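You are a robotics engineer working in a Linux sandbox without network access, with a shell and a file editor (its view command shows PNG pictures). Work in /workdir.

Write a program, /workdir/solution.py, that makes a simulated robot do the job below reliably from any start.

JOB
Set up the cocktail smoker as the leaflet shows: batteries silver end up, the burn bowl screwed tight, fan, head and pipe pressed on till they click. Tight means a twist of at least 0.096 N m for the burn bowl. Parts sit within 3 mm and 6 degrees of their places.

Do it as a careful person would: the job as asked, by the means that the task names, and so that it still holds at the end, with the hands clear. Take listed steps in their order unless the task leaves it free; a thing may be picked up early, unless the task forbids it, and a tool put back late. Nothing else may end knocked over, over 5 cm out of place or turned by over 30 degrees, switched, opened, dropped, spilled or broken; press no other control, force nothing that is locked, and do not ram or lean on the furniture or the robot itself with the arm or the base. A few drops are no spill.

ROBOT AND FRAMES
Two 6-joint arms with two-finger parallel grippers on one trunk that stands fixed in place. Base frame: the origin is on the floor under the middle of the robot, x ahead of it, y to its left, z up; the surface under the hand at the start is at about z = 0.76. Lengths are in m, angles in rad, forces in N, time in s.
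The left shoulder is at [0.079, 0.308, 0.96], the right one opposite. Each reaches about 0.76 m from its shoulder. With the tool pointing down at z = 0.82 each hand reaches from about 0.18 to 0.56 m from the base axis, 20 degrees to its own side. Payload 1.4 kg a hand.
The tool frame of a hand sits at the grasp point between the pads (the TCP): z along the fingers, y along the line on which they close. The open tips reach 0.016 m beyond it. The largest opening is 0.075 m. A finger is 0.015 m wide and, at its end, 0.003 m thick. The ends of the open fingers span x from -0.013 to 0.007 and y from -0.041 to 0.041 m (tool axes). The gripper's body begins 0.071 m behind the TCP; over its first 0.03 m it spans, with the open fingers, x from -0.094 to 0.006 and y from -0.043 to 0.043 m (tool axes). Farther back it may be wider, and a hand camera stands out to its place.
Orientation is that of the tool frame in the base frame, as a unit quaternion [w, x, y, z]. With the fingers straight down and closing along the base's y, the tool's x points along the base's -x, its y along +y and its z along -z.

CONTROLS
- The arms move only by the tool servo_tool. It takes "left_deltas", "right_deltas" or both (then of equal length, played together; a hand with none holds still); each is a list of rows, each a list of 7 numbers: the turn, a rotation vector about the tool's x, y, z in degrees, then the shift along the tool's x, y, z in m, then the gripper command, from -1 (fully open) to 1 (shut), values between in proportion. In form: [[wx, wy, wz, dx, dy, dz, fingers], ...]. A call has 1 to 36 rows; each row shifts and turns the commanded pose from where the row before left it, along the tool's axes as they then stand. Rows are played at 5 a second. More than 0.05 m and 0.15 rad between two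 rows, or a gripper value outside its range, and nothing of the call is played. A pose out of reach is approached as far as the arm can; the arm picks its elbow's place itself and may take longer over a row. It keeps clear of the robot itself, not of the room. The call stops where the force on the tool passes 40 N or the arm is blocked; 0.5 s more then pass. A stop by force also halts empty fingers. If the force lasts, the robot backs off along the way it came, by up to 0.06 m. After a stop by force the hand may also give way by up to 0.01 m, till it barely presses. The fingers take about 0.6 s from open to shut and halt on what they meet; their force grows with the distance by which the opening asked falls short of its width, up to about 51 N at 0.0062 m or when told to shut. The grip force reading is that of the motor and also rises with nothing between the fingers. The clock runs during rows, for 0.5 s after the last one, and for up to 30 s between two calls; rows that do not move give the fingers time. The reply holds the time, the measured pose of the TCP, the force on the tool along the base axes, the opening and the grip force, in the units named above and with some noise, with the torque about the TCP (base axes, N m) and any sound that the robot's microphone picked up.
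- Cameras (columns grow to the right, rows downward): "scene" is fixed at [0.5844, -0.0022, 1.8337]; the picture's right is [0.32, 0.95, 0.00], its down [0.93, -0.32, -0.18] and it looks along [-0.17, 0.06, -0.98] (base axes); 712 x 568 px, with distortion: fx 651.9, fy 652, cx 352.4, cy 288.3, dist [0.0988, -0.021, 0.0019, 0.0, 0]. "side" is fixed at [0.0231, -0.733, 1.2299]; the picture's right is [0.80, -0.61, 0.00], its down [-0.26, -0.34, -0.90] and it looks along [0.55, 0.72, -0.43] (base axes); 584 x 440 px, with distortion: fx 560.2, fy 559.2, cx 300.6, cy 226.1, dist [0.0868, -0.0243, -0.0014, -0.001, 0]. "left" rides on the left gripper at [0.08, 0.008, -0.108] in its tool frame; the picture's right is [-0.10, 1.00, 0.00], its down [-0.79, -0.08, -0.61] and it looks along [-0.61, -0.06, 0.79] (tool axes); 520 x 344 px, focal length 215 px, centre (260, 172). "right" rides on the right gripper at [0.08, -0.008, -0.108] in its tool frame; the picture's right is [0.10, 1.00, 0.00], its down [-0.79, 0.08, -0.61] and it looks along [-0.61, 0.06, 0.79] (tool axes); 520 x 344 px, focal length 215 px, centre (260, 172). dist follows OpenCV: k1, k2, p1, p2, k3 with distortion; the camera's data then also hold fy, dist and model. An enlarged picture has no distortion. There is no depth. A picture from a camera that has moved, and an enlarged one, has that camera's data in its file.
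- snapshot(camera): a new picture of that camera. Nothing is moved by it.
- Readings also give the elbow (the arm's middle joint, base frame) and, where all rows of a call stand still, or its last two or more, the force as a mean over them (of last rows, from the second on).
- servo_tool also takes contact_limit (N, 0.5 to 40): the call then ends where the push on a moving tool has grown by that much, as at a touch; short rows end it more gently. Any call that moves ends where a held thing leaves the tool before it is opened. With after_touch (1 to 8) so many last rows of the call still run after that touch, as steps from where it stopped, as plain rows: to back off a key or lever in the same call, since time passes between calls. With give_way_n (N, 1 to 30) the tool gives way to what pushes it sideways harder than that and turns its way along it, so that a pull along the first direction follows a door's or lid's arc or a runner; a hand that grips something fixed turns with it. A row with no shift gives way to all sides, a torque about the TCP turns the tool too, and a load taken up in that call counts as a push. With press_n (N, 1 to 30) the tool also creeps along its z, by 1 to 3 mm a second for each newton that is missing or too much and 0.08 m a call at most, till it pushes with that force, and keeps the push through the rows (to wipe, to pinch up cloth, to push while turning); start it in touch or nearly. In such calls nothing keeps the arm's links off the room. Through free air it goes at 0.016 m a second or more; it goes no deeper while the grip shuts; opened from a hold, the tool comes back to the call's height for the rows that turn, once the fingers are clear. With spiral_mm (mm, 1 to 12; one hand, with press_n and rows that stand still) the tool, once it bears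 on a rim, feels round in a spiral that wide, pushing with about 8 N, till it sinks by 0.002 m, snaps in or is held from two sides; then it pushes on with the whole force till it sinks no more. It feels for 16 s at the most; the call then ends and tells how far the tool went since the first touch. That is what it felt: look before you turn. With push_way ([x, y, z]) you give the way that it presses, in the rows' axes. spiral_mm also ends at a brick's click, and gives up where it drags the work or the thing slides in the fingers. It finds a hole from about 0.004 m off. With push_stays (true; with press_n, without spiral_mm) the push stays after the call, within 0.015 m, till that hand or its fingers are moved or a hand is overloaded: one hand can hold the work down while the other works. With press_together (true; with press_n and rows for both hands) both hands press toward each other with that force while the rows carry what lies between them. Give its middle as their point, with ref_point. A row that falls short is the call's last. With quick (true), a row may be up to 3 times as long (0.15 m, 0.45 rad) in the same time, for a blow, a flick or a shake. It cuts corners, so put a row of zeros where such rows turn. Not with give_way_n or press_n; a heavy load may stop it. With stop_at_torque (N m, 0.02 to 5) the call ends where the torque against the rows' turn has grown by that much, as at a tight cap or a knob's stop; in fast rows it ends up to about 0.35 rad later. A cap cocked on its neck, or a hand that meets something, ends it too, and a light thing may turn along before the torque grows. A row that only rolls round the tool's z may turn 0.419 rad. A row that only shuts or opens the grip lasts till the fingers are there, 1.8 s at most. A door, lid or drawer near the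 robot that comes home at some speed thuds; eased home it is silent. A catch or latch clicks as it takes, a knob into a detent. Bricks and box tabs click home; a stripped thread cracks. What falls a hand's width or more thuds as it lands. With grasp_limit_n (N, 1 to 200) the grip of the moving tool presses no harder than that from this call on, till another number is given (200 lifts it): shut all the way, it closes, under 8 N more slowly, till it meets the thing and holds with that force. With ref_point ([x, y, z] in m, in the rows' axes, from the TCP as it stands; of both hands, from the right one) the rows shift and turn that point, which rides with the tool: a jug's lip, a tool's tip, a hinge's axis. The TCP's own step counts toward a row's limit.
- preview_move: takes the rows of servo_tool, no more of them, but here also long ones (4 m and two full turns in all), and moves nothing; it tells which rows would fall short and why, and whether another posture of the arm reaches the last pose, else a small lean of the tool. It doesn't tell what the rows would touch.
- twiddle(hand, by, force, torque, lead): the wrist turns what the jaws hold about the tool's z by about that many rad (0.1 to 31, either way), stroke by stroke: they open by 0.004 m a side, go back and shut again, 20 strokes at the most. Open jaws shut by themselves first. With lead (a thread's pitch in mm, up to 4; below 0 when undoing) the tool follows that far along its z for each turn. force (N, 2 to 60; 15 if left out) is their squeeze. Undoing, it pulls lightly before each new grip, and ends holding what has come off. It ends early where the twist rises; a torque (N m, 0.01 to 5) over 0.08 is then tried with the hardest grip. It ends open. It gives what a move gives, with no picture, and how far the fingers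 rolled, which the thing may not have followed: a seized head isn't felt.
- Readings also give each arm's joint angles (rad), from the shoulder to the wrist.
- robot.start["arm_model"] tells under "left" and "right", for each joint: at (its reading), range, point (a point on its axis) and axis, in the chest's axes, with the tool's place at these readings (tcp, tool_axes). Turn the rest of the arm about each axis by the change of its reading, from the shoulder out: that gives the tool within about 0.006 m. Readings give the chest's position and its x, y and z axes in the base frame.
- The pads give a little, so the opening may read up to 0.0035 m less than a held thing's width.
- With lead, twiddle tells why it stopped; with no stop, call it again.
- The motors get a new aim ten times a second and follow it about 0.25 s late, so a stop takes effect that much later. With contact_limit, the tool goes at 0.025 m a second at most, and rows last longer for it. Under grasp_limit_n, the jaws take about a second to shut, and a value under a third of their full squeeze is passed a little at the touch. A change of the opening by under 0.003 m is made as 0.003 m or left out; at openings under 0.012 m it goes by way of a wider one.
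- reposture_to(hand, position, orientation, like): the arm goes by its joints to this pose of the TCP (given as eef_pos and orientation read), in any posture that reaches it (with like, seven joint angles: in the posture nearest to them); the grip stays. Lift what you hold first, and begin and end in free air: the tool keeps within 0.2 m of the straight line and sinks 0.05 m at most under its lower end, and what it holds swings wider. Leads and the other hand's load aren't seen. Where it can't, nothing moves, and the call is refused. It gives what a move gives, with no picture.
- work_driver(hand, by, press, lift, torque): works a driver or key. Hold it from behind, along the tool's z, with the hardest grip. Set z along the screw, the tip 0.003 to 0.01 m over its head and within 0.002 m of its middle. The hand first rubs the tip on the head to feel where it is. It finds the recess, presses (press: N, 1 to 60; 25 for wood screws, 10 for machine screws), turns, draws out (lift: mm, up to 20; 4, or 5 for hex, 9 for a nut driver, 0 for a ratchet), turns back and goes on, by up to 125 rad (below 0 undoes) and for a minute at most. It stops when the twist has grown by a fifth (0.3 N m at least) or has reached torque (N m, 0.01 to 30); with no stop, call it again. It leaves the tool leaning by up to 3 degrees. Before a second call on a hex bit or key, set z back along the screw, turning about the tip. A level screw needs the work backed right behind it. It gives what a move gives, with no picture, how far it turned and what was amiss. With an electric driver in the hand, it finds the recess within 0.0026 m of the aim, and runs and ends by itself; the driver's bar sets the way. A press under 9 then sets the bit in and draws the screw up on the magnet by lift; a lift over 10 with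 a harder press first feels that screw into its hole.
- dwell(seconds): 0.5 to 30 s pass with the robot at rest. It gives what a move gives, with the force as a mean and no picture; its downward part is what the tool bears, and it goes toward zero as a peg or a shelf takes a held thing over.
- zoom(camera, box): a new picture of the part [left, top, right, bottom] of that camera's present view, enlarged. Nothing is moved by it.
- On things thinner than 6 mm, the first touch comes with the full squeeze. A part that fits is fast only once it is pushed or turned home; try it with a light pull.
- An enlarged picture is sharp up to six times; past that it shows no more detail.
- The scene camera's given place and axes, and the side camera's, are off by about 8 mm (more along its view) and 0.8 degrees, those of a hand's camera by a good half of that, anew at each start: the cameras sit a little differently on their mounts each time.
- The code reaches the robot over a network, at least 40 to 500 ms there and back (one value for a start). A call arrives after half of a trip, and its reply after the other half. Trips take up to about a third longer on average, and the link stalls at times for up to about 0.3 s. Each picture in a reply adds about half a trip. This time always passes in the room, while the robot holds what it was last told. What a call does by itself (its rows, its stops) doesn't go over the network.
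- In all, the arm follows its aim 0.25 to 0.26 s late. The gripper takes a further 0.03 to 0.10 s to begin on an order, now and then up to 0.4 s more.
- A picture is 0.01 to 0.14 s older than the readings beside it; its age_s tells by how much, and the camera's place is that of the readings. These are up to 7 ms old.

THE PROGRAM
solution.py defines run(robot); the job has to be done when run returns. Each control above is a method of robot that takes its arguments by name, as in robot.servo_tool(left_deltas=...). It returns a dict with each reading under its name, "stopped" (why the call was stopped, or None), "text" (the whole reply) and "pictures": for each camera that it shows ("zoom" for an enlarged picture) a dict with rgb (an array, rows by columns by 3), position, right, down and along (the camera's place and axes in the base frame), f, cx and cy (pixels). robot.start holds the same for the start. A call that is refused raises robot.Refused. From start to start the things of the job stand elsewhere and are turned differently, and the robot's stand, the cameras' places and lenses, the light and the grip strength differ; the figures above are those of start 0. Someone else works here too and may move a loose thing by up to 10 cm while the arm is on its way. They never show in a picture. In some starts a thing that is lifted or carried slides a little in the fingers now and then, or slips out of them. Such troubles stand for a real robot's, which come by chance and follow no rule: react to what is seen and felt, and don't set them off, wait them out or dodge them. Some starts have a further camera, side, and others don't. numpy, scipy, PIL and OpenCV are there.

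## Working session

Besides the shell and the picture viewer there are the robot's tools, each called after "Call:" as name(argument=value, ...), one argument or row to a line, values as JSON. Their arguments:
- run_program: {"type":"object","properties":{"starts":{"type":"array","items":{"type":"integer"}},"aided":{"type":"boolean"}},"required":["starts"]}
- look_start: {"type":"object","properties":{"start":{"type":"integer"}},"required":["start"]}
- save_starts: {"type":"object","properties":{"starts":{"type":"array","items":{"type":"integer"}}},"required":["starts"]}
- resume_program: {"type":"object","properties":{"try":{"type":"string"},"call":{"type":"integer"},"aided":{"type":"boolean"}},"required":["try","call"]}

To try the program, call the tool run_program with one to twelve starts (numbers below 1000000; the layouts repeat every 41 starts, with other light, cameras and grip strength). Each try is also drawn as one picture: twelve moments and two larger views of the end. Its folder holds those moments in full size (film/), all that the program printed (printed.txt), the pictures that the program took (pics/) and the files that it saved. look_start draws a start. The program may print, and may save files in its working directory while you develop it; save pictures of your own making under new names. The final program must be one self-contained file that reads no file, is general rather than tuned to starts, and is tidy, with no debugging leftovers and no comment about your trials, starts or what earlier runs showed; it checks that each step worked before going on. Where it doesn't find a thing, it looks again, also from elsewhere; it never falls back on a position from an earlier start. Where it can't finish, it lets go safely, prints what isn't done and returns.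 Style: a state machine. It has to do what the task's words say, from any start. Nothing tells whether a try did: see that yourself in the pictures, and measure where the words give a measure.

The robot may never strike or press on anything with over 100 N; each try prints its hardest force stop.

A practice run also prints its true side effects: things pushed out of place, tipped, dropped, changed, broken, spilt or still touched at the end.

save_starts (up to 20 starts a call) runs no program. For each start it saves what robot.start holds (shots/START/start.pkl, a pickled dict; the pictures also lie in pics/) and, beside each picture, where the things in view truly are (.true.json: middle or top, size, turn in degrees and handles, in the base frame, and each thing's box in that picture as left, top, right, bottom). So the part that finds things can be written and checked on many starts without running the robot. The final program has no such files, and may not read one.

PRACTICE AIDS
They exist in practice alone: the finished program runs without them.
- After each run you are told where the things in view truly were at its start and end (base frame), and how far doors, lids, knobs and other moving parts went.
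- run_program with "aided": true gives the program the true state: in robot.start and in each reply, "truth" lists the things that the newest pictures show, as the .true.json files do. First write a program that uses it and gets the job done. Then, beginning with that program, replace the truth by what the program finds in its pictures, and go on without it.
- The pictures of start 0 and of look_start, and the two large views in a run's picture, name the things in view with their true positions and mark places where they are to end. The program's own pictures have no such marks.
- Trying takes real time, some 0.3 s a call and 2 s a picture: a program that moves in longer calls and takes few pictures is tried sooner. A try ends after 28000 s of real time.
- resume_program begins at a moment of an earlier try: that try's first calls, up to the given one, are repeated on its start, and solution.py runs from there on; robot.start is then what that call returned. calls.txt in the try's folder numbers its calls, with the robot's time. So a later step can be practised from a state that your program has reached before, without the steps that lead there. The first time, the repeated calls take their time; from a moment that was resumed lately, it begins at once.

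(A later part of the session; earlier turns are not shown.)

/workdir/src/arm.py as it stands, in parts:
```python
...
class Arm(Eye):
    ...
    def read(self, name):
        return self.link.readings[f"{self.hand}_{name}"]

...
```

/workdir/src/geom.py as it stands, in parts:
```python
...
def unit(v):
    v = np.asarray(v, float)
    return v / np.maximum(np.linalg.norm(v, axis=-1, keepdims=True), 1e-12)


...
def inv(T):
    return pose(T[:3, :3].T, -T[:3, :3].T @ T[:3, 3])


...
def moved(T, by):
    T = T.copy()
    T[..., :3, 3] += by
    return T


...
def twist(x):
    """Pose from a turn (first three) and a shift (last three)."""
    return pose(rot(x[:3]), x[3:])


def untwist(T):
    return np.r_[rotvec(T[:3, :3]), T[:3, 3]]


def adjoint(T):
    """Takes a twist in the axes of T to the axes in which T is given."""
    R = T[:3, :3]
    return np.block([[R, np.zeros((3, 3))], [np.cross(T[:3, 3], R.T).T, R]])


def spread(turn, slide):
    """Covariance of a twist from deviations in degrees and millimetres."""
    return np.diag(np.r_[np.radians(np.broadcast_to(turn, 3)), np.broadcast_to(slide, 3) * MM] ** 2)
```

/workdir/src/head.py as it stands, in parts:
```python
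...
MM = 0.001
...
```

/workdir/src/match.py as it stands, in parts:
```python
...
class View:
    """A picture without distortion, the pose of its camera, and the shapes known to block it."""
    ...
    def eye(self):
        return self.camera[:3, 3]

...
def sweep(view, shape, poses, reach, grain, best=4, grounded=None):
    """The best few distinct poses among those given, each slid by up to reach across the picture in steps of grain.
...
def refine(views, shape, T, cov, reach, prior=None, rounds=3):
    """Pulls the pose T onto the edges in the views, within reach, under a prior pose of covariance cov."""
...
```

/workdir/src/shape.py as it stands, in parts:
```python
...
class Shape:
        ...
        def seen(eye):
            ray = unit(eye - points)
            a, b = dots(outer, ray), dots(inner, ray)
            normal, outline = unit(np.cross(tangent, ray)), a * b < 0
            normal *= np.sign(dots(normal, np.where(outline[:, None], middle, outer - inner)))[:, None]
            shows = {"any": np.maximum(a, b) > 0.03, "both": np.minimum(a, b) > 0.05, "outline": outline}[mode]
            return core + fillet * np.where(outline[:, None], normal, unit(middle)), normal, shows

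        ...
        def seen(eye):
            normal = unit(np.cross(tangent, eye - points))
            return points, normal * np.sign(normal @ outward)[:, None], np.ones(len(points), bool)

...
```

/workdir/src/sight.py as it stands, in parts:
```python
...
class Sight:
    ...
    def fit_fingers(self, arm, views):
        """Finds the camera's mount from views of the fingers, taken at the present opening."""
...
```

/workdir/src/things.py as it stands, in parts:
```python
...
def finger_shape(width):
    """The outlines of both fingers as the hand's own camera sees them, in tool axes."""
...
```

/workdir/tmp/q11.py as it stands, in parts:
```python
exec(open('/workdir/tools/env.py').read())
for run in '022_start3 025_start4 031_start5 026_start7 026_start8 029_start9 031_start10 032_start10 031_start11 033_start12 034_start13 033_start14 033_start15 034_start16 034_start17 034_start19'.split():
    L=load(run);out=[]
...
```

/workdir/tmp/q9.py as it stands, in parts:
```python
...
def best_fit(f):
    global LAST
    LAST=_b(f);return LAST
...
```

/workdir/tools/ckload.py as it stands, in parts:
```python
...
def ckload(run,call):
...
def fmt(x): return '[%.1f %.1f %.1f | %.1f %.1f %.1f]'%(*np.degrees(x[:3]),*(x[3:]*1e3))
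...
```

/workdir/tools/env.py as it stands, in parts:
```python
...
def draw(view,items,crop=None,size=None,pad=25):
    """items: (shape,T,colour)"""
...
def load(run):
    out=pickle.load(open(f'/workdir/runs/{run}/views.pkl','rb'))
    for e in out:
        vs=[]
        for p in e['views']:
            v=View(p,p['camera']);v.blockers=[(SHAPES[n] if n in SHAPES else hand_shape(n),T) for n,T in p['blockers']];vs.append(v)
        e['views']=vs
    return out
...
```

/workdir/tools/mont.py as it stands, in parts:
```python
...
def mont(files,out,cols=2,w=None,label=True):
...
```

```bash
cd /workdir && cat src/arm.py src/kin.py src/room.py; ls runs/039_start46 | head -30; ls runs/039_start46/pics | head -70
```

```text
# ---------------------------------------------------------------- one arm

STIFFNESS = np.array([80.0, 80.0, 80.0, 14.0, 10.0, 10.0])
FRICTION = np.array([5.0, 14.0, 6.5, 4.0, 5.5, 4.5]) * 1e-3
OPEN = 75.0
PAD, TIP = np.array([[-2, 0, 8], [5.5, 0, 16]]) * MM
EASING = (1, 1, 0.6, 0.4, 0.28, 0.18, 0.11, 0.06, 0.03, 0, 0)


class Slipped(Exception):
    """A held part has left the fingers."""


class Blocked(Exception):
    """An arm has met something on its way."""


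class Link:
    """The robot, its latest readings, what it has heard, and its arms."""

    def __init__(self, robot):
        self.robot, self.readings, self.heard = robot, robot.start, ""
        self.arms = {hand: Arm(self, hand) for hand in SIDE}


class Eye:
    """One of the robot's cameras."""

    def __init__(self, link, name):
        self.link, self.name = link, name
        picture = link.robot.start["pictures"][name]
        self.mount, self.frame = camera_pose(picture), np.array(picture["rgb"].shape[1::-1])
        self.f, self.centre = picture["f"], np.array([picture["cx"], picture["cy"]])

    @property
    def camera(self):
        return self.mount

    def picture(self, box=None):
        if box is None:
            return self.link.robot.snapshot(camera=self.name)["pictures"][self.name]
        return self.link.robot.zoom(camera=self.name, box=[float(v) for v in box])["pictures"]["zoom"]


class Arm(Eye):
    """One arm. Joint angles and poses are the true ones: the readings corrected by the calibration.

    A joint comes to rest short of its aim by its friction, and off it by its sag; aims allow for both.
    """

    def __init__(self, link, hand):
        super().__init__(link, hand)
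        self.hand = hand
        self.command, self.aimed, self.opening = self.read_pose(), ik(hand, self.read_pose()), OPEN
        self.offsets, self.sag, self.bare, self.way = np.zeros((4, 6))
        self.mount = self.given_mount = inv(self.read_pose()) @ self.mount
        self.load, self.hold, self.adrift = None, np.eye(4), False

    def read(self, name):
        return self.link.readings[f"{self.hand}_{name}"]

    def read_pose(self):
        w, x, y, z = self.read("orientation")
        return pose(Rotation.from_quat([x, y, z, w]).as_matrix(), self.read("eef_pos"))

    @property
    def joints(self):
        return ik(self.hand, self.read_pose()) + self.offsets

    @property
    def tool(self):
        return fk(self.hand, self.joints)

    @property
    def camera(self):
        return self.tool @ self.mount

    @property
    def width(self):
        return self.read("grip_width") / MM

    def slack(self, q):
        """How far the joints are from their nearest limit, in rad; a third of one before the mast, or 0.08 m of reach, is one."""
        read = q - self.offsets
        spare = (UPPER + FORE) * (1 - np.cos(np.maximum(np.minimum(q, read)[..., 2] - FORE_BEND, 0) / 2))
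        return np.minimum(np.minimum(read - Q_MIN, (Q_MAX - read) * [3, 1, 1, 1, 1, 1]).min(-1), spare / 0.08)

    def aim(self, q):
        """The aim at which the joints rest at q."""
        return q - self.offsets + self.sag + self.way * FRICTION

    def give(self, q, push, point=PAD):
        """How far the aim has to lie beyond the joints q for a point of the tool to exert the force push."""
        lever = fk(self.hand, q)[:3, :3] @ point
        return jacobian(self.hand, q).T @ np.r_[push, np.cross(lever, push)] / STIFFNESS

    def play(self, aims, **options):
        """Sends joint aims as rows, rounded as the robot takes them. Tells whether all of them were played."""
        commands, rows = [self.command], []
        for aim in aims:
            start, end = commands[-1], fk(self.hand, np.clip(aim, Q_MIN + 0.02, Q_MAX - 0.01))
            far, turn = gap(start, end)
            count = int(max(far / 0.045, turn / 0.14)) + 1
            for k in range(count):
                step = untwist(inv(commands[-1]) @ between(start, end, (k + 1) / count))
                turn, slide = np.round(np.degrees(step[:3]), 2), np.round(step[3:], 4)
                rows.append([*turn.tolist(), *slide.tolist(), float(1 - 2 * self.opening / OPEN)])
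                commands.append(commands[-1] @ pose(rot(np.radians(turn)), slide))
        for first in range(0, len(rows), 36):
            reply = self.link.robot.servo_tool(**{self.hand + "_deltas": rows[first:first + 36]}, **options)
            self.link.readings = reply
            self.link.heard += " ".join(line for line in reply["text"].splitlines() if line.startswith("heard"))
            short = re.search(r"out of reach.*?row (\d+)", reply["text"])
            if reply["stopped"]:
                for arm in self.link.arms.values():
                    arm.halt(arm.read_pose(), False)
                if self.load and "left the tool" in reply["stopped"]:
                    raise Slipped
                return False
            if short:
                last, missed = commands[first + int(short[1]) - 1:][:2]
                self.halt(last if gap(last, missed)[0] < 0.008 else self.read_pose(), True)
                return False
        self.command, self.aimed = commands[-1], aims[-1]
        return True

    def halt(self, command, adrift):
        """Takes note of the pose that is commanded after a call has ended early; a stop holds both arms where they are."""
        self.command, self.aimed, self.way, self.adrift = command, ik(self.hand, command), np.zeros(6), adrift

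    def anchor(self):
        """If the commanded pose has become unsure, it follows from the readings after a free move."""
        if self.adrift:
            self.aimed, self.adrift = self.aim(self.joints), False
            self.command = fk(self.hand, self.aimed)

    def follow(self, path, pace=1.0, force=0.0, **options):
        """Goes through the joint angles in path, easing in and out; pace 1 is 0.15 m or 0.5 rad a second."""
        path = np.array(path)
        tools = [fk(self.hand, q) for q in path]
        steps = [max(gap(a, b)[0] / 0.03, gap(a, b)[1] / 0.1, 1e-6) / pace for a, b in zip(tools, tools[1:])]
        length = np.r_[0, np.cumsum(steps)]
        count = int(length[-1]) + 3
        done = np.cumsum(np.minimum(np.minimum(np.arange(count) + 1, count - np.arange(count)), 2.5))
        points = np.array([np.interp(np.r_[0, done] / done[-1] * length[-1], length, joint) for joint in path.T]).T
        aims, turning = [], points[0].copy()
        for q in points[1:]:
            goes = np.abs(q - turning) > 0.001
            self.way = np.where(goes, np.sign(q - turning), self.way)
            turning = np.where(goes, q, turning)
            aims.append(self.aim(q) + self.give(q, -force * UP))
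        return self.play(aims + aims[-1:], **options)

    def line(self, start, end):
        far, turn = gap(start, end)
        return [ik(self.hand, between(start, end, part)) for part in np.linspace(0, 1, int(max(far / 0.01, turn / 0.05)) + 2)]

    def glide(self, T, pace=1.0, **options):
        """Takes the tool to T in a straight line."""
        return self.follow(self.line(self.tool, T), pace, **options)

    def settle(self, T, point, within):
        """Brings a point of the tool to where T puts it, with every joint's friction taken up for going on down."""
        goal, sag = ik(self.hand, T), self.sag
        trend = ik(self.hand, moved(T, -0.01 * UP)) - goal
        self.way = np.where(np.abs(trend) > 0.002, np.sign(trend), np.where(self.way == 0, 1, self.way))
        back, miss = self.way * (2 * FRICTION + 0.006), np.inf
        for turn in range(5):
            self.play([self.aim(goal) - back * part for part in EASING])
            last, miss = miss, np.linalg.norm((apply(T, point) - apply(self.tool, point)) * [1, 1, 0.4])
            self.sag = self.sag + np.clip(goal - self.joints, -0.012, 0.012) * np.clip(miss / 0.004, 0.3, 0.9)
            if miss < within or turn > 1 and miss > max(0.003, 0.8 * last):
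                break
        if miss > 0.003:
            self.sag = sag
        return miss <= 0.003

    def lower(self, by, speed, force=0.0):
        """Goes straight down from where it is, at speed in m a second, and ends bearing down with force."""
        start, aim = self.tool, self.aimed - self.aim(self.joints)
        depths = np.linspace(0, by, int(by / speed / 0.2) + 2)[1:]
        steps = [(ik(self.hand, moved(start, -depth * UP)), 0.0) for depth in depths]
        steps += [(steps[-1][0], force * part) for part in (0.5, 1, 1, 1)]
        return self.play([aim + self.aim(q) + self.give(q, -load * UP) for q, load in steps])

    def weigh(self, T):
        """Allows for the weight of a load that has just been lifted to T."""
        if T[2, 3] - self.tool[2, 3] > 0.003:
            self.sag = self.sag + 0.8 * np.clip(ik(self.hand, T) - self.joints, -0.04, 0.04) * [0, 1, 1, 1, 1, 0]

    def unload(self):
        """Takes the load to be borne elsewhere, and aims at where the arm is, so that it won't spring when it lets go."""
        self.load, self.sag, self.way = None, self.bare, np.zeros(6)
        self.aimed = self.aim(self.joints)

    def grip(self, opening, force=200.0):
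        """Sets the fingers' opening in millimetres, with no more squeeze than force."""
        self.opening = float(np.clip(opening, 0, OPEN))
        return self.play([self.aimed] * 3, grasp_limit_n=float(force))


# ---------------------------------------------------------------- kinematics

FLIP = np.diag([-1.0, 1.0, -1.0])
UPPER, FORE, FORE_BEND = 0.264, np.hypot(0.245, 0.06), np.arctan2(0.06, 0.245)
WRIST, HAND = 0.074, np.array([0.044, 0.0, 0.1663])
Q_MIN = np.array([-2.583, -1.536, FORE_BEND, -1.536, 0.035, -2.059])
Q_MAX = np.array([1.48, 2.059, 3.054, 1.536, 3.107, 2.059])    # the first joint stops well short of the robot's mast


def shoulder(hand):
    return np.array([0.06, 0.3 * SIDE[hand], 0.96])


def bearing(hand, point):
    d = point - shoulder(hand)
    return np.arctan2(d[1], d[0])


def chain(hand, q):
    """Tool pose, and the point and axis of each joint, at joint angles q."""
    s = SIDE[hand]
    R1 = rz(-s * q[0])
    p2 = shoulder(hand) + R1 @ [0.02, 0, 0]
    R2 = R1 @ ry(q[1])
    p3 = p2 + R2 @ [0, 0, UPPER]
    R3 = R2 @ ry(q[2] - np.pi / 2)
    p4 = p3 + R3 @ [0.245, 0, 0.06]
    R4 = R3 @ ry(q[3] - np.pi / 2)
    p5 = p4 + R4 @ [0, 0, -WRIST]
    R5 = R4 @ rx(s * (q[4] - np.pi / 2))
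    R = R5 @ rz(s * q[5]) @ FLIP
    points = np.array([shoulder(hand), p2, p3, p4, p5, p5])
    axes = np.array([-s * UP, R1[:, 1], R1[:, 1], R1[:, 1], s * R4[:, 0], s * R5[:, 2]])
    return pose(R, p5 + R @ HAND), points, axes


def fk(hand, q):
    return chain(hand, q)[0]


def jacobian(hand, q):
    T, points, axes = chain(hand, q)
    return np.vstack([np.cross(axes, T[:3, 3] - points).T, axes.T])


def ik(hand, T):
    """Elbow-up joint angles for a tool pose, or for an array of them; out of reach the elbow is left straight."""
    s, R = SIDE[hand], T[..., :3, :3]
    x, y, z = (T[..., :3, 3] - R @ HAND - shoulder(hand)).T
    swing, M = np.arctan2(y, x), (R @ FLIP).T
    ahead, aside = np.cos(swing) * M[:, 0] + np.sin(swing) * M[:, 1], np.cos(swing) * M[:, 1] - np.sin(swing) * M[:, 0]
    pitch, roll = np.arctan2(ahead[2], M[2, 2]), np.arctan2(aside[0], aside[1])
    lean = -np.arcsin(np.clip(aside[2], -1, 1))
    r, z = np.hypot(x, y) - 0.02 + WRIST * np.sin(pitch), z + WRIST * np.cos(pitch)
    bend = np.arccos(np.clip((r * r + z * z - UPPER ** 2 - FORE ** 2) / (2 * UPPER * FORE), -1, 1))
    q2 = np.arctan2(r, z) - np.arctan2(FORE * np.sin(bend), UPPER + FORE * np.cos(bend))
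    q3 = bend + FORE_BEND
    return np.array([-s * swing, q2, q3, pitch + np.pi - q2 - q3, np.pi / 2 + s * lean, s * roll]).T


def tool_axes(heading, tilt):
    """Fingers down, leaning forward by tilt in the direction heading, closing level across it."""
    return rz(heading) @ ry(-tilt) @ FLIP


# ---------------------------------------------------------------- keeping clear

FAR = 0.06
DETOURS = ((0, 0, 0), (0.04, 0, 0), (0.08, 0, 0), (0.08, 0.05, 0), (0.02, 0, 0.08), (0.12, 0.03, 0),
           (0.02, 0.14, 0), (0.12, 0.09, 0), (0.08, 0.03, 0.1), (0.17, 0.07, 0),
           (0.22, 0.12, 0))    # up, toward the shoulder, to the arm's own side


def skin(block, step):
    """Points over the faces of a block that is given by its eight corners."""
    block = block.reshape(2, 2, 2, 3)
    sizes = [np.linalg.norm(np.diff(block, axis=k), axis=-1).max() for k in range(3)]
    grid = np.array(list(product(*[np.linspace(0, 1, int(size / step) + 2) for size in sizes])))
    grid = grid[((grid == 0) | (grid == 1)).any(1)]
    return np.einsum("ni,nj,nk,ijkd->nd", *np.stack([1 - grid, grid], -1).transpose(1, 0, 2), block)


@lru_cache(None)
def hand_skin(width):
    return np.vstack([skin(block, np.clip(4 - block[:, 2].max() / 6, 4, 14)) for block in hand_blocks(width)]) * MM


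def headroom(points, tools):
    """How far the points of a hand are from coming too near the table, at a tool pose or at each of several."""
    return (tools[..., 2, :3] @ points.T + tools[..., 2, 3:] - TABLE + np.clip(points[:, 2], -0.01, 0.012)).min(-1)


class Room:
    """Where the things stand, and ways for the hands among them."""

    def __init__(self, arms):
        self.arms, self.places = arms, {}

    def standing(self):
        return {name: (SHAPES[name], T) for name, T in {"fixtures": UPRIGHT, **self.places}.items()}

    def bodies(self, but=None):
        """Shapes and poses of the standing things, and of the hands and their loads save for the arm but."""
        found = self.standing()
        for arm in self.arms.values():
            if arm is not but:
                found[arm.hand] = hand_shape(round(max(arm.width, 0))), arm.tool
                if arm.load:
                    found[arm.load] = SHAPES[arm.load], arm.tool @ arm.hold
        return found

    def ground(self, point):
        """Height of what lies under a point: one of the wooden plates, or the table."""
        for name, top in (("board", DECK), ("rack", RACK_TOP), ("stand", RACK_TOP)):
            if name in self.places and (np.abs(apply(inv(self.places[name]), point)[:2]) < SHAPES[name].box[1, :2]).all():
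                return TABLE + top * MM
        return TABLE

    @staticmethod
    def clearance(points, bodies):
        least = FAR
        for shape, T in bodies:
            least = shape.distance(apply(inv(T), points), least)
        return least

    def gauge(self, arm, width, ignore=()):
        """A function that tells how near this hand, at a tool pose, comes to anything; its tips may touch the table."""
        bodies, points = [body for name, body in self.bodies(arm).items() if name not in ignore], hand_skin(round(width))
        return lambda T: min(self.clearance(apply(T, points), bodies), headroom(points, T))

    def route(self, arm, goal, margin):
        """Joint angles from here to goal: the shortest way, or with a load the lowest, that keeps the margin.

        If none does, it is the clearest.
        """
        points = hand_skin(round(max(arm.width, 0) if arm.load else arm.opening))
        if arm.load:
            points = np.vstack([points, apply(arm.hold, SHAPES[arm.load].points)])
        bodies = list(self.bodies(arm).values())

        def room_at(T):
            return min(self.clearance(apply(T, points), bodies), apply(T, points)[:, 2].min() - TABLE)

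        def waypoint(q, lift, back, aside):
            T = fk(arm.hand, q)
            inward = (shoulder(arm.hand) - T[:3, 3]) * [1, 1, 0]
            inward = unit(inward) * np.clip(T[0, 3] - 0.33 if arm.load else np.linalg.norm(inward) - 0.24, 0, back)
            T = moved(T, inward + [0, aside * SIDE[arm.hand], max(min(end[2, 3] for end in ends) + lift - T[2, 3], 0)])
            return np.clip(ik(arm.hand, T), np.minimum(Q_MIN + arm.offsets + [0.1, 0.1, 0.5, 0.1, 0.1, 0.1], q),
                           np.maximum(Q_MAX + arm.offsets - 0.08, q))

        def way(detour, ramp):
            stops = [arm.joints, waypoint(arm.joints + ramp * (goal - arm.joints), *detour), waypoint(goal, *detour), goal]
            path = np.vstack([np.linspace(a, b, int(np.abs(b - a).max() / 0.04) + 2) for a, b in zip(stops, stops[1:])])
            return path, [fk(arm.hand, q) for q in path]

        ends = [fk(arm.hand, q) for q in (arm.joints, goal)]
        tight = [(T, min(room_at(T) - 0.002, 0.8 * room_at(T))) for T in ends]
        ways, spares = [way(*spec) for spec in product(DETOURS, (0.7, 0.35, 0) if arm.load else [0])], []
        if arm.load:
            ways.sort(key=lambda way: sum(gap(A, B)[0] * (B[2, 3] - TABLE) for A, B in zip(way[1], way[1][1:])))
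        for path, tools in ways:
            spares.append(min(room_at(T) - min(margin, *(room + 0.2 * gap(T, end)[0] for end, room in tight)) for T in tools))
            if spares[-1] >= 0:
                return path
        return ways[np.argmax(spares - np.linspace(0, 0.008, len(ways)))][0]

    def travel(self, arm, T, margin=0.03):
        if not arm.follow(self.route(arm, ik(arm.hand, T), margin), 0.8 if arm.load else 1.2):
            raise Blocked
        arm.anchor()

    def hover(self, arm, x, y, z, tilt):
        """Takes the hand to a place in the air on its own side, facing away from its shoulder."""
        spot = np.array([x, y * SIDE[arm.hand], z])
        T = pose(tool_axes(bearing(arm.hand, spot), tilt), spot)
        if gap(arm.tool, T)[0] > 0.02:
            self.travel(arm, T, 0.04)

    def park(self, arm):
        self.hover(arm, 0.2, 0.44, 1.08, 0.55)
calls.txt
ck_0.pkl
ck_103.pkl
ck_113.pkl
ck_135.pkl
ck_141.pkl
ck_150.pkl
ck_160.pkl
ck_188.pkl
ck_196.pkl
ck_205.pkl
ck_215.pkl
ck_240.pkl
ck_248.pkl
ck_257.pkl
ck_268.pkl
ck_303.pkl
ck_311.pkl
ck_320.pkl
ck_329.pkl
ck_421.pkl
ck_430.pkl
ck_441.pkl
ck_463.pkl
ck_468.pkl
ck_477.pkl
ck_487.pkl
ck_517.pkl
ck_526.pkl
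ck_528.pkl
000_left.json
000_left.png
000_right.json
000_right.png
000_scene.json
000_scene.png
000_side.json
000_side.png
004_zoom.json
004_zoom.png
005_zoom.json
005_zoom.png
006_zoom.json
006_zoom.png
007_zoom.json
007_zoom.png
008_zoom.json
008_zoom.png
009_zoom.json
009_zoom.png
010_zoom.json
010_zoom.png
011_zoom.json
011_zoom.png
012_zoom.json
012_zoom.png
015_left.json
015_left.png
016_zoom.json
016_zoom.png
017_zoom.json
017_zoom.png
018_zoom.json
018_zoom.png
020_left.json
020_left.png
021_zoom.json
021_zoom.png
023_zoom.json
023_zoom.png
024_zoom.json
024_zoom.png
026_left.json
026_left.png
027_zoom.json
027_zoom.png
029_zoom.json
029_zoom.png
030_zoom.json
030_zoom.png
032_left.json
032_left.png
033_zoom.json
033_zoom.png
034_zoom.json
034_zoom.png
035_zoom.json
035_zoom.png
038_left.json
038_left.png
039_zoom.json
039_zoom.png
040_zoom.json
040_zoom.png
041_zoom.json
041_zoom.png
045_right.json
045_right.png
046_zoom.json
046_zoom.png
```

```bash
cd /workdir && cat tools/ckload.py; cat runs/039_start46/pics/018_zoom.json; head -70 runs/039_start46/calls.txt | cut -c1-150; ls tmp | head -100; cat src/geom.py | head -100
```

```text
exec(open('/workdir/tools/env.py').read())
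class Fake:
    class Refused(Exception): pass
def ckload(run,call):
    c=pickle.load(open(f'/workdir/runs/{run}/ck_{call}.pkl','rb'))
    for p in c['start']['pictures'].values(): p['rgb']=np.zeros(p['rgb'],np.uint8)
    r=Fake();r.start=c['start'];j=Job(r);j.link.readings=c['readings']
    def un(x):
        if isinstance(x,tuple) and len(x) and isinstance(x[0],str):
            if x[0]=='@cnt': return Counter({State[k]:v for k,v in x[1].items()})
            if x[0]=='@arm': return j.arms[x[1]]
            if x[0]=='@nt': return globals()[x[1]](*[un(v) for v in x[2]])
        return x
    for h,a in j.arms.items(): a.__dict__.update(c['arms'][h])
    j.places.update(c['places']);j.sight.scene.mount=c['scene']
    j.__dict__.update({k:un(v) for k,v in c['job'].items() if k!='clicked'})
    if 'head' not in j.todo: j.sight.landmark=HEADED_BOARD
    return j
def put(j,arm,q,width=None):
    T=fk(arm.hand,q-arm.offsets);x,y,z,w=Rotation.from_matrix(T[:3,:3]).as_quat()
    j.link.readings[arm.hand+'_eef_pos']=T[:3,3];j.link.readings[arm.hand+'_orientation']=[w,x,y,z]
    if width is not None: j.link.readings[arm.hand+'_grip_width']=width*MM;arm.opening=width
def fmt(x): return '[%.1f %.1f %.1f | %.1f %.1f %.1f]'%(*np.degrees(x[:3]),*(x[3:]*1e3))
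def ht(T): return '-' if T is None else '(%.0f %.0f)'%(np.degrees(np.arctan2(T[1,2],T[0,2])),np.degrees(np.arccos(-T[2,2])))
def segs(hand,q):
    T,p,_=chain(hand,q)
    return dict(upper=(p[1],p[2]),fore=(p[2],p[3]),wrist=(p[3],p[4]),motor=(p[4],apply(T,[-.044,0,-.08])),cam=(apply(T,[.09,0,-.12]),apply(T,[0,0,-.12])),fing=(apply(T,[-.044,0,-.08]),T[:3,3]))
def sdist(a,b):
    A=np.linspace(*a,15);B=np.linspace(*b,15);return np.linalg.norm(A[:,None]-B,axis=2).min()
def near(a,qa,b,qb,n=3):
    A,B=segs(a,qa),segs(b,qb)
    return ' '.join('%d %s-%s'%x for x in sorted((round(sdist(A[i],B[k])*1e3),i,k) for i in A for k in B if not(i==k=='fing'))[:n])
def parkq(a):
    spot=np.array([.2,.44*SIDE[a.hand],1.08]);return ik(a.hand,pose(tool_axes(bearing(a.hand,spot),.55),spot))
{"position": [0.2945, 0.1772, 1.0505], "right": [0.5701, 0.8215, 0.0081], "down": [0.5528, -0.3908, 0.7359], "along": [0.6077, -0.415, -0.677], "f": 838.3, "cx": 253.8, "cy": 124.9, "age_s": 0.029}1 3.1 s servo_tool
2 6.1 s servo_tool
3 6.3 s zoom
4 6.6 s zoom
5 6.9 s zoom
6 7.2 s zoom
7 7.5 s zoom
8 7.8 s zoom
9 8.1 s zoom
10 8.4 s zoom
11 8.7 s zoom
12 30.1 s servo_tool
13 30.3 s snapshot
14 30.9 s zoom
15 31.2 s zoom
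16 31.6 s zoom
17 34.3 s servo_tool
18 34.5 s snapshot
19 35.2 s zoom
20 35.5 s zoom
21 35.9 s zoom
22 39.8 s servo_tool
23 40.0 s snapshot
24 40.5 s zoom
25 40.9 s zoom
26 41.2 s zoom
27 44.3 s servo_tool
28 44.5 s snapshot
29 44.9 s zoom
30 45.2 s zoom
31 45.6 s zoom
32 48.2 s servo_tool
33 48.4 s snapshot
34 48.9 s zoom
35 49.1 s zoom
36 49.5 s zoom
37 55.0 s servo_tool
38 59.3 s servo_tool
39 59.5 s snapshot
40 60.2 s zoom
41 60.5 s zoom
42 60.9 s zoom
43 64.0 s servo_tool
44 64.2 s snapshot
45 64.9 s zoom
46 65.2 s zoom
47 65.6 s zoom
48 69.6 s servo_tool
49 69.8 s snapshot
50 70.4 s zoom
51 70.7 s zoom
52 71.2 s zoom
53 74.4 s servo_tool
54 74.6 s snapshot
55 75.2 s zoom
56 75.5 s zoom
57 75.8 s zoom
58 78.9 s servo_tool
59 79.1 s snapshot
60 79.6 s zoom
61 79.9 s zoom
62 80.2 s zoom
63 87.1 s servo_tool
64 87.3 s zoom
65 89.9 s zoom
66 90.2 s zoom
67 90.5 s zoom
68 90.8 s zoom
69 91.1 s zoom
70 91.4 s zoom
a.png
a3.png
a4.png
after.txt
b.png
b1.pkl
b2.pkl
before.txt
c.png
c.py
ck.py
d.png
e.py
e1.py
e2.py
e3.py
e4.py
ed1.py
fit_ball.png
fit_battery.png
fit_bowl.png
fit_dome.png
fit_glass.png
fit_head.png
fit_pellet.png
fit_pipe.png
fit_wheel.png
ld.py
m.png
m1.png
m1.txt
m2.txt
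m3.txt
m4.txt
m5.txt
m6.txt
m_10.txt
m_3.txt
m_6.txt
m_9.txt
o.txt
o1.txt
o2.txt
ov
p1.py
pipe.pkl
pipes.pkl
plan_new.py
q1.py
q10.py
q11.py
q2.py
q3.py
q4.py
q5.py
q6.py
q7.py
q8.py
q9.py
r1.py
r10.py
r11.py
r12.py
r13.py
r2.py
r3.py
r4.py
r5.py
r6.py
r7.py
r8.py
r9.py
s1.py
st.py
t1.py
t2.py
t3.py
t4.py
t5.py
t6.py
t7.py
t8.py
t9.py
v.py


# ---------------------------------------------------------------- poses

def unit(v):
    v = np.asarray(v, float)
    return v / np.maximum(np.linalg.norm(v, axis=-1, keepdims=True), 1e-12)


def dots(a, b):
    return (a * b).sum(-1)


def rot(v):
    return Rotation.from_rotvec(v).as_matrix()


def rotvec(R):
    return Rotation.from_matrix(R).as_rotvec()


def rx(a):
    c, s = np.cos(a), np.sin(a)
    return np.array([[1, 0, 0], [0, c, -s], [0, s, c]])


def ry(a):
    c, s = np.cos(a), np.sin(a)
    return np.array([[c, 0, s], [0, 1, 0], [-s, 0, c]])


def rz(a):
    c, s = np.cos(a), np.sin(a)
    return np.array([[c, -s, 0], [s, c, 0], [0, 0, 1]])


def pose(R=np.eye(3), p=(0, 0, 0)):
    T = np.eye(4)
    T[:3, :3], T[:3, 3] = R, p
    return T


def shift(x, y, z):
    """Pose from a shift in millimetres."""
    return pose(p=np.array([x, y, z]) * MM)


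def inv(T):
    return pose(T[:3, :3].T, -T[:3, :3].T @ T[:3, 3])


def apply(T, p):
    return np.asarray(p) @ T[:3, :3].T + T[:3, 3]


def moved(T, by):
    T = T.copy()
    T[..., :3, 3] += by
    return T


def turned(T, R, about):
    return pose(R, about - R @ about) @ T


def between(A, B, part):
    turn = rotvec(B[:3, :3] @ A[:3, :3].T)
    return pose(rot(turn * part) @ A[:3, :3], A[:3, 3] + (B[:3, 3] - A[:3, 3]) * part)


def gap(A, B):
    """Distance and angle between two poses."""
    return np.linalg.norm(A[:3, 3] - B[:3, 3]), np.linalg.norm(rotvec(A[:3, :3].T @ B[:3, :3]))


def yaw_of(T):
    return np.arctan2(T[1, 0] - T[0, 1], T[0, 0] + T[1, 1])


def twist(x):
    """Pose from a turn (first three) and a shift (last three)."""
    return pose(rot(x[:3]), x[3:])


def untwist(T):
    return np.r_[rotvec(T[:3, :3]), T[:3, 3]]


def adjoint(T):
    """Takes a twist in the axes of T to the axes in which T is given."""
    R = T[:3, :3]
    return np.block([[R, np.zeros((3, 3))], [np.cross(T[:3, 3], R.T).T, R]])


def spread(turn, slide):
    """Covariance of a twist from deviations in degrees and millimetres."""
    return np.diag(np.r_[np.radians(np.broadcast_to(turn, 3)), np.broadcast_to(slide, 3) * MM] ** 2)
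```

```bash
cd /workdir && cat > tmp/fg.py <<'EOF'
exec(open('/workdir/tools/ckload.py').read())
import glob
from PIL import Image
def finger_sets(run):
    fs=sorted(glob.glob(f'/workdir/runs/{run}/pics/0[0-7]*.json'))
    out={'left':[],'right':[]}
    for k,f in enumerate(fs):
        b=os.path.basename(f)
        if b.startswith('000'): continue
        for h in out:
            if b.endswith(h+'.json') and k+3<len(fs) and all(x.endswith('zoom.json') for x in fs[k+1:k+4]):
                p=json.load(open(fs[k+3]))
                if abs(p['f']-840)>60: continue
                p['rgb']=np.array(Image.open(fs[k+3][:-4]+'png').convert('RGB'))
                out[h].append(View(p,np.eye(4)))
    return out
if __name__=='__main__':
    run=sys.argv[1]
    j=ckload(run,0);S=finger_sets(run)
    ims=[]
    for h in S:
        a=j.arms[h];j.link.readings[h+'_grip_width']=.044
        fit=j.sight.fit_fingers(a,S[h])
        print(h,len(S[h]),fit.support,fmt(untwist(a.given_mount@fit.pose)))
        if h==sys.argv[2]:
            ims=[draw(v,[(finger_shape(44),fit.pose,(255,0,255)),(finger_shape(44),inv(a.given_mount),(0,255,0))]) for v in S[h]]
    mont(ims,'tmp/a.png',2)
EOF
python tmp/fg.py 039_start46 left
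```

```text
left 3 0.5340097696084588 [1.2 0.7 0.6 | 3.0 -6.3 0.9]
right 5 0.8455565821278079 [-0.4 -0.1 -0.5 | 0.5 0.3 1.6]
```

View /workdir/tmp/a.png

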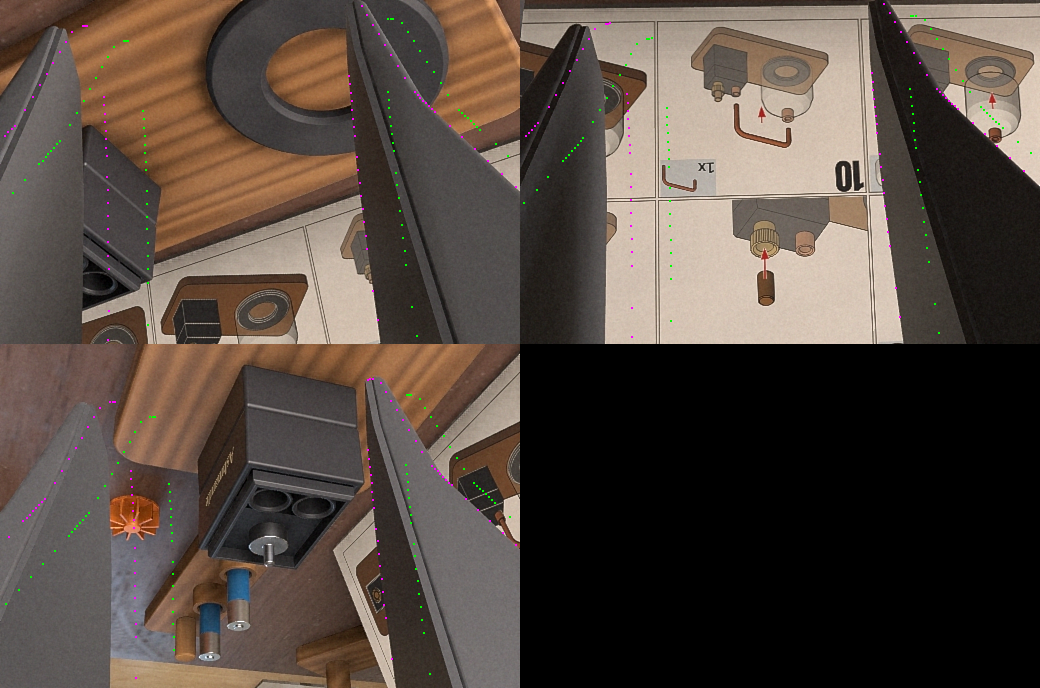

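```bash
cd /workdir && nproc && cat > tmp/fg2.py <<'EOF'
__name__='x'
exec(open('/workdir/tmp/fg.py').read().replace("abs(p['f']-840)>60","not 700<p['f']<1000"))
def fit_fingers(given,views,sd):
    shape, prior = finger_shape(44), inv(given)
    back=np.linalg.inv(adjoint(prior))
    cov = back @ spread(0.6, sd) @ back.T
    poses = [moved(prior, depth * unit(prior[:3, 3])) for depth in np.linspace(-0.028, 0.028, 15)]
    starts = [T for view in views for T in sweep(view, shape, poses, 0.018, 0.8*MM)]
    return best_fit([refine(views, shape, T, cov, 0.003, prior, 4) for T in starts])
runs=['039_start46']+[os.path.basename(r) for r in sorted(glob.glob('runs/03[789]*'))]+['034_start16']
rng=np.random.default_rng(0);seen=set();errs=[]
for run in runs:
    if run[4:] in seen: continue
    seen.add(run[4:])
    j=ckload(run,0);S=finger_sets(run)
    for h in S:
        g=j.arms[h].given_mount;V=S[h][:5];t=time.time()
        f=fit_fingers(g,V,(4.5,4.5,8));t=time.time()-t
        e=untwist(inv(g)@inv(f.pose));errs.append(e)
        g2=inv(f.pose)@twist(rng.normal(size=6)*np.r_[[.008]*3,.007,.007,.013])
        f2=fit_fingers(g2,V,(4.5,4.5,8))
        print(run,h,len(V),'%.2f %.1fs'%(f.support,t),fmt(e),'| %.2f'%f2.support,fmt(untwist(inv(g2)@inv(f.pose))),fmt(untwist(inv(f.pose)@f2.pose)),flush=True)
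print(fmt(np.mean(errs,0)),fmt(np.std(errs,0)))
EOF
python tmp/fg2.py
```

```text
2Traceback (most recent call last):
  File "/workdir/tmp/fg2.py", line 18, in <module>
    f=fit_fingers(g,V,(4.5,4.5,8));t=time.time()-t
  File "/workdir/tmp/fg2.py", line 8, in fit_fingers
    starts = [T for view in views for T in sweep(view, shape, poses, 0.018, 0.8*MM)]
                                           ~~~~~^^^^^^^^^^^^^^^^^^^^^^^^^^^^^^^^^^^
  File "match.py", line 125, in sweep
    val = self.func(instance)
  File "shape.py", line 184, in middle
    val = self.func(instance)
  File "shape.py", line 180, in box
    val = self.func(instance)
  File "shape.py", line 176, in points
    return _nx.concatenate(arrs, 0, dtype=dtype, casting=casting)
           ~~~~~~~~~~~~~~~^^^^^^^^^^^^^^^^^^^^^^^^^^^^^^^^^^^^^^^
ValueError: need at least one array to concatenate
```

```bash
cd /workdir && sed -n 1,215p src/shape.py
```

```text
# ---------------------------------------------------------------- edge models, built in millimetres

PLAIN, WARM, BLUE, GREY = (0, 0, 0), (1, 0, -1), (-1, 0, 1), (-1, -0.3, 0.3)
GOLD, LIGHT, SHADE = (0.4, 0.6, -1), (1, 0.5, -0.5), (-1, -0.8, -0.6)


def circle(r, count):
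    """Points and outward normals round a circle."""
    a = (np.arange(count) + 0.5) / count * 2 * np.pi
    out = np.c_[np.cos(a), np.sin(a), 0 * a]
    return r * out, out


def oblong(a, b, corner, count):
    """Points and outward normals round a rectangle of half sides a, b; count per side and per corner."""
    points, normals = [], []
    for k, (u, v, n) in enumerate([(a, b, count[1]), (b, a, count[0])] * 2):
        along = ((np.arange(n) + 0.5) / n * 2 - 1) * (v - corner)
        arc = circle(1, 4 * count[2])[1][:count[2]]
        at = np.vstack([np.c_[np.full(n, u), along, np.zeros(n)], [u - corner, v - corner, 0] + corner * arc])
        points.append(at @ rz(k * np.pi / 2).T)
        normals.append(np.vstack([np.tile([1.0, 0, 0], (n, 1)), arc]) @ rz(k * np.pi / 2).T)
    return np.vstack(points), np.vstack(normals)


def corners(*values):
    return np.array(list(product(*values)), float)


def hull(points):
    """Face planes, in metres, of the convex solid round points in millimetres."""
    return np.unique(np.round(ConvexHull(np.asarray(points) * MM).equations, 6), axis=0)


class Shape:
    """The edges that a camera can see of a thing, and the convex solids that make up its bulk.

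    An edge's tint is the mix of log red, green and blue that is higher on its inner side than on its outer.
    """

    def __init__(self):
        self.edges, self.opaque, self.bulk, self.members = [], [], [], [self]

    def crease(self, points, outer, inner, mode, tint=PLAIN, fillet=0.0):
        """Edge between two faces. It counts where "any" face shows, "both" do, or one alone ("outline")."""
        outer, inner = (np.broadcast_to(unit(face), points.shape) for face in (outer, inner))
        tangent, middle = unit(np.cross(outer, inner)), outer + inner
        core = points - fillet * middle / (1 + dots(outer, inner))[:, None]

        def seen(eye):
            ray = unit(eye - points)
            a, b = dots(outer, ray), dots(inner, ray)
            normal, outline = unit(np.cross(tangent, ray)), a * b < 0
            normal *= np.sign(dots(normal, np.where(outline[:, None], middle, outer - inner)))[:, None]
            shows = {"any": np.maximum(a, b) > 0.03, "both": np.minimum(a, b) > 0.05, "outline": outline}[mode]
            return core + fillet * np.where(outline[:, None], normal, unit(middle)), normal, shows

        self.edges.append((seen, tint))

    def rim(self, loop, at, slopes, mode, tint=PLAIN, fillet=0.0):
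        """Level edge along a loop; slopes are its faces' normals, in degrees above the outward level."""
        points, out = loop
        self.crease(points + at, *(np.cos(s) * out + np.sin(s) * UP for s in np.radians(slopes)), mode, tint, fillet)

    def uprights(self, x, a, b, heights, tint, fillet=0.0):
        for sx, sy in product((1, -1), repeat=2):
            self.crease(corners([x + sx * a], [sy * b], heights), [sx, 0, 0], [0, sy, 0], "outline", tint, fillet)

    def wire(self, points, tangent, outward, tint=PLAIN):
        """Edge that is always part of the outline."""
        def seen(eye):
            normal = unit(np.cross(tangent, eye - points))
            return points, normal * np.sign(normal @ outward)[:, None], np.ones(len(points), bool)

        self.edges.append((seen, tint))

    def lathe(self, x, r, z, tint=PLAIN, slope=0.0):
        """Outline of a turned surface about the upright at x, with radii r at heights z."""
        r, z, slope = (np.tile(v, 2) for v in np.broadcast_arrays(r, z, slope))
        side = np.repeat([1, -1], len(z) // 2)

        def seen(eye):
            c = (r - np.tan(slope) * (eye[2] - z)) / max(np.hypot(eye[0] - x, eye[1]), 1e-9)
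            a = np.arctan2(eye[1], eye[0] - x) + side * np.arccos(np.clip(c, -1, 1))
            normal = np.c_[np.cos(a) * np.cos(slope), np.sin(a) * np.cos(slope), np.sin(slope)]
            return np.c_[x + r * np.cos(a), r * np.sin(a), z], normal, np.abs(c) < 0.97

        self.edges.append((seen, tint))

    def tube(self, line, r, count, tint):
        """Round tube along a polyline in the plane of x and z."""
        for a, b in zip(line, line[1:]):
            ring = circle(r, 8)[0] @ [[0, 1, 0], np.cross(unit(b - a), [0, 1, 0]), UP]
            self.solid(np.vstack([a + ring, b + ring]))
        length = np.r_[0, np.cumsum(np.linalg.norm(np.diff(line, axis=0), axis=1))]
        centre = np.array([np.interp(np.linspace(1, length[-1] - 1, count), length, v) for v in line.T]).T
        centre, tangent = np.tile(centre, (2, 1)), np.tile(unit(np.gradient(centre, axis=0)), (2, 1))
        side = np.repeat([1, -1], count)[:, None]

        def seen(eye):
            ray = eye - centre
            across = ray - tangent * dots(ray, tangent)[:, None]
            c = np.minimum(r / np.linalg.norm(across, axis=1), 1)[:, None]
            normal = unit(across) * c + unit(np.cross(tangent, across)) * side * np.sqrt(1 - c * c)
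            return centre + r * normal, normal, np.abs(dots(unit(ray), tangent)) < 0.93

        self.edges.append((seen, tint))

    def ball(self, centre, r, count):
        def seen(eye):
            w = unit(eye - centre)
            u = unit(np.cross(w, [0.3, 0.5, 0.1]))
            c = r / np.linalg.norm(eye - centre)
            normal = circle(1, count)[0] @ [u, np.cross(w, u), w] * np.sqrt(1 - c * c) + c * w
            return centre + r * normal, normal, np.ones(count, bool)

        self.edges.append((seen, PLAIN))
        self.solid(centre + r * np.vstack([circle(np.cos(a), 12)[0] + np.sin(a) * UP for a in np.linspace(-1.4, 1.4, 7)]))

    def solid(self, points, clear=False):
        """Convex bulk round the points; it hides what lies behind it unless it is clear."""
        self.bulk.append(np.asarray(points, float))
        if not clear:
            self.opaque.append(hull(points))

    def prism(self, points, at, z0, z1, clear=False):
        self.solid(np.vstack([points + [*at, z0], points + [*at, z1]]), clear)

    def plate(self, a, b, corner, height, fillet, count):
        """Wooden plate with round corners."""
        loop = oblong(a, b, corner, count)
        self.rim(loop, (0, 0, height), (0, 90), "outline", WARM, fillet)
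        self.rim(loop, (0, 0, 0), (0, -90), "outline", WARM, fillet)
        self.prism(oblong(a - 1, b - 1, corner, (2, 2, 2))[0], (0, 0), 2, height - 1.5)

    def boss(self, x, r, z0, z1, tint, count=28):
        """Upright cylinder that stands on a face."""
        self.lathe(x, r, np.linspace(z0 + 1, z1 - 1, 10), tint)
        self.rim(circle(r, count), (x, 0, z1), (0, 90), "outline", tint)
        self.rim(circle(r, count), (x, 0, z1), (0, 90), "both")
        self.rim(circle(r, count), (x, 0, z0), (0, 90), "both", tint)
        self.prism(circle(r, 16)[0], (x, 0), z0, z1)

    def socket(self, x, r, z0, z1):
        """Wooden sleeve that stands on a plate."""
        self.lathe(x, r, np.arange(z0 + 2, z1, 2.5))
        self.rim(circle(r, 24), (x, 0, z1), (0, 90), "any")
        self.rim(circle(r - 3, 20), (x, 0, z1), (180, 90), "any")
        self.rim(circle(r, 24), (x, 0, z0), (0, 90), "both")
        self.prism(circle(r, 12)[0], (x, 0), z0, z1)

    @staticmethod
    def joined(members):
        """One shape made of several, each given with its pose."""
        whole = Shape()
        for shape, T in members:
            at = pose(T[:3, :3], T[:3, 3] / MM)

            def carry(seen, at=at):
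                def carried(eye):
                    points, normals, shows = seen(apply(inv(at), eye))
                    return apply(at, points), normals @ at[:3, :3].T, shows
                return carried

            whole.edges += [(carry(seen), tint) for seen, tint in shape.edges]
            whole.opaque += [planes @ inv(T) for planes in shape.opaque]
            whole.bulk += [apply(at, points) for points in shape.bulk]
            whole.members.append(shape)
        return whole

    @cached_property
    def points(self):
        """Corners of the bulk in metres."""
        return np.vstack(self.bulk) * MM

    @cached_property
    def box(self):
        return np.array([self.points.min(0), self.points.max(0)])

    @cached_property
    def middle(self):
        return self.box.mean(0)

    @cached_property
    def hulls(self):
        return [hull(points) for points in self.bulk]

    def distance(self, points, most):
        """How near the points come to the bulk, up to most."""
        points = points[np.maximum(self.box[0] - points, points - self.box[1]).max(1) < most]
        if len(points):
            most = min(most, *((points @ planes[:, :3].T + planes[:, 3]).max(1).min() for planes in self.hulls))
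        return most

    def hides(self, eye, points, margin):
        """Which of the points lie behind a solid, other than one that houses the eye."""
        hidden = np.zeros(len(points), bool)
        for planes in self.opaque:
            start = planes[:, :3] @ eye + planes[:, 3] - margin
            if start.max() < 0.015:
                continue
            rate = (points - eye) @ planes[:, :3].T
            t = -start / np.where(np.abs(rate) < 1e-12, 1e-12, rate)
            hidden |= np.where(rate < 0, t, 0).max(1) < np.where(rate >= 0, t, 1).min(1).clip(None, 1)
        return hidden

    def outline(self, eye):
        """Edge points in metres, their normals across the line of sight, whether each shows, and their tints."""
        parts = [seen(eye / MM) for seen, _ in self.edges]
        points, normals, shows = (np.concatenate(x) for x in zip(*parts))
        shows[shows] = ~self.hides(eye, points[shows] * MM, -0.4 * MM)
        tints = np.repeat([tint for _, tint in self.edges], [len(part[0]) for part in parts], axis=0)
        return points * MM, normals, shows, tints
```

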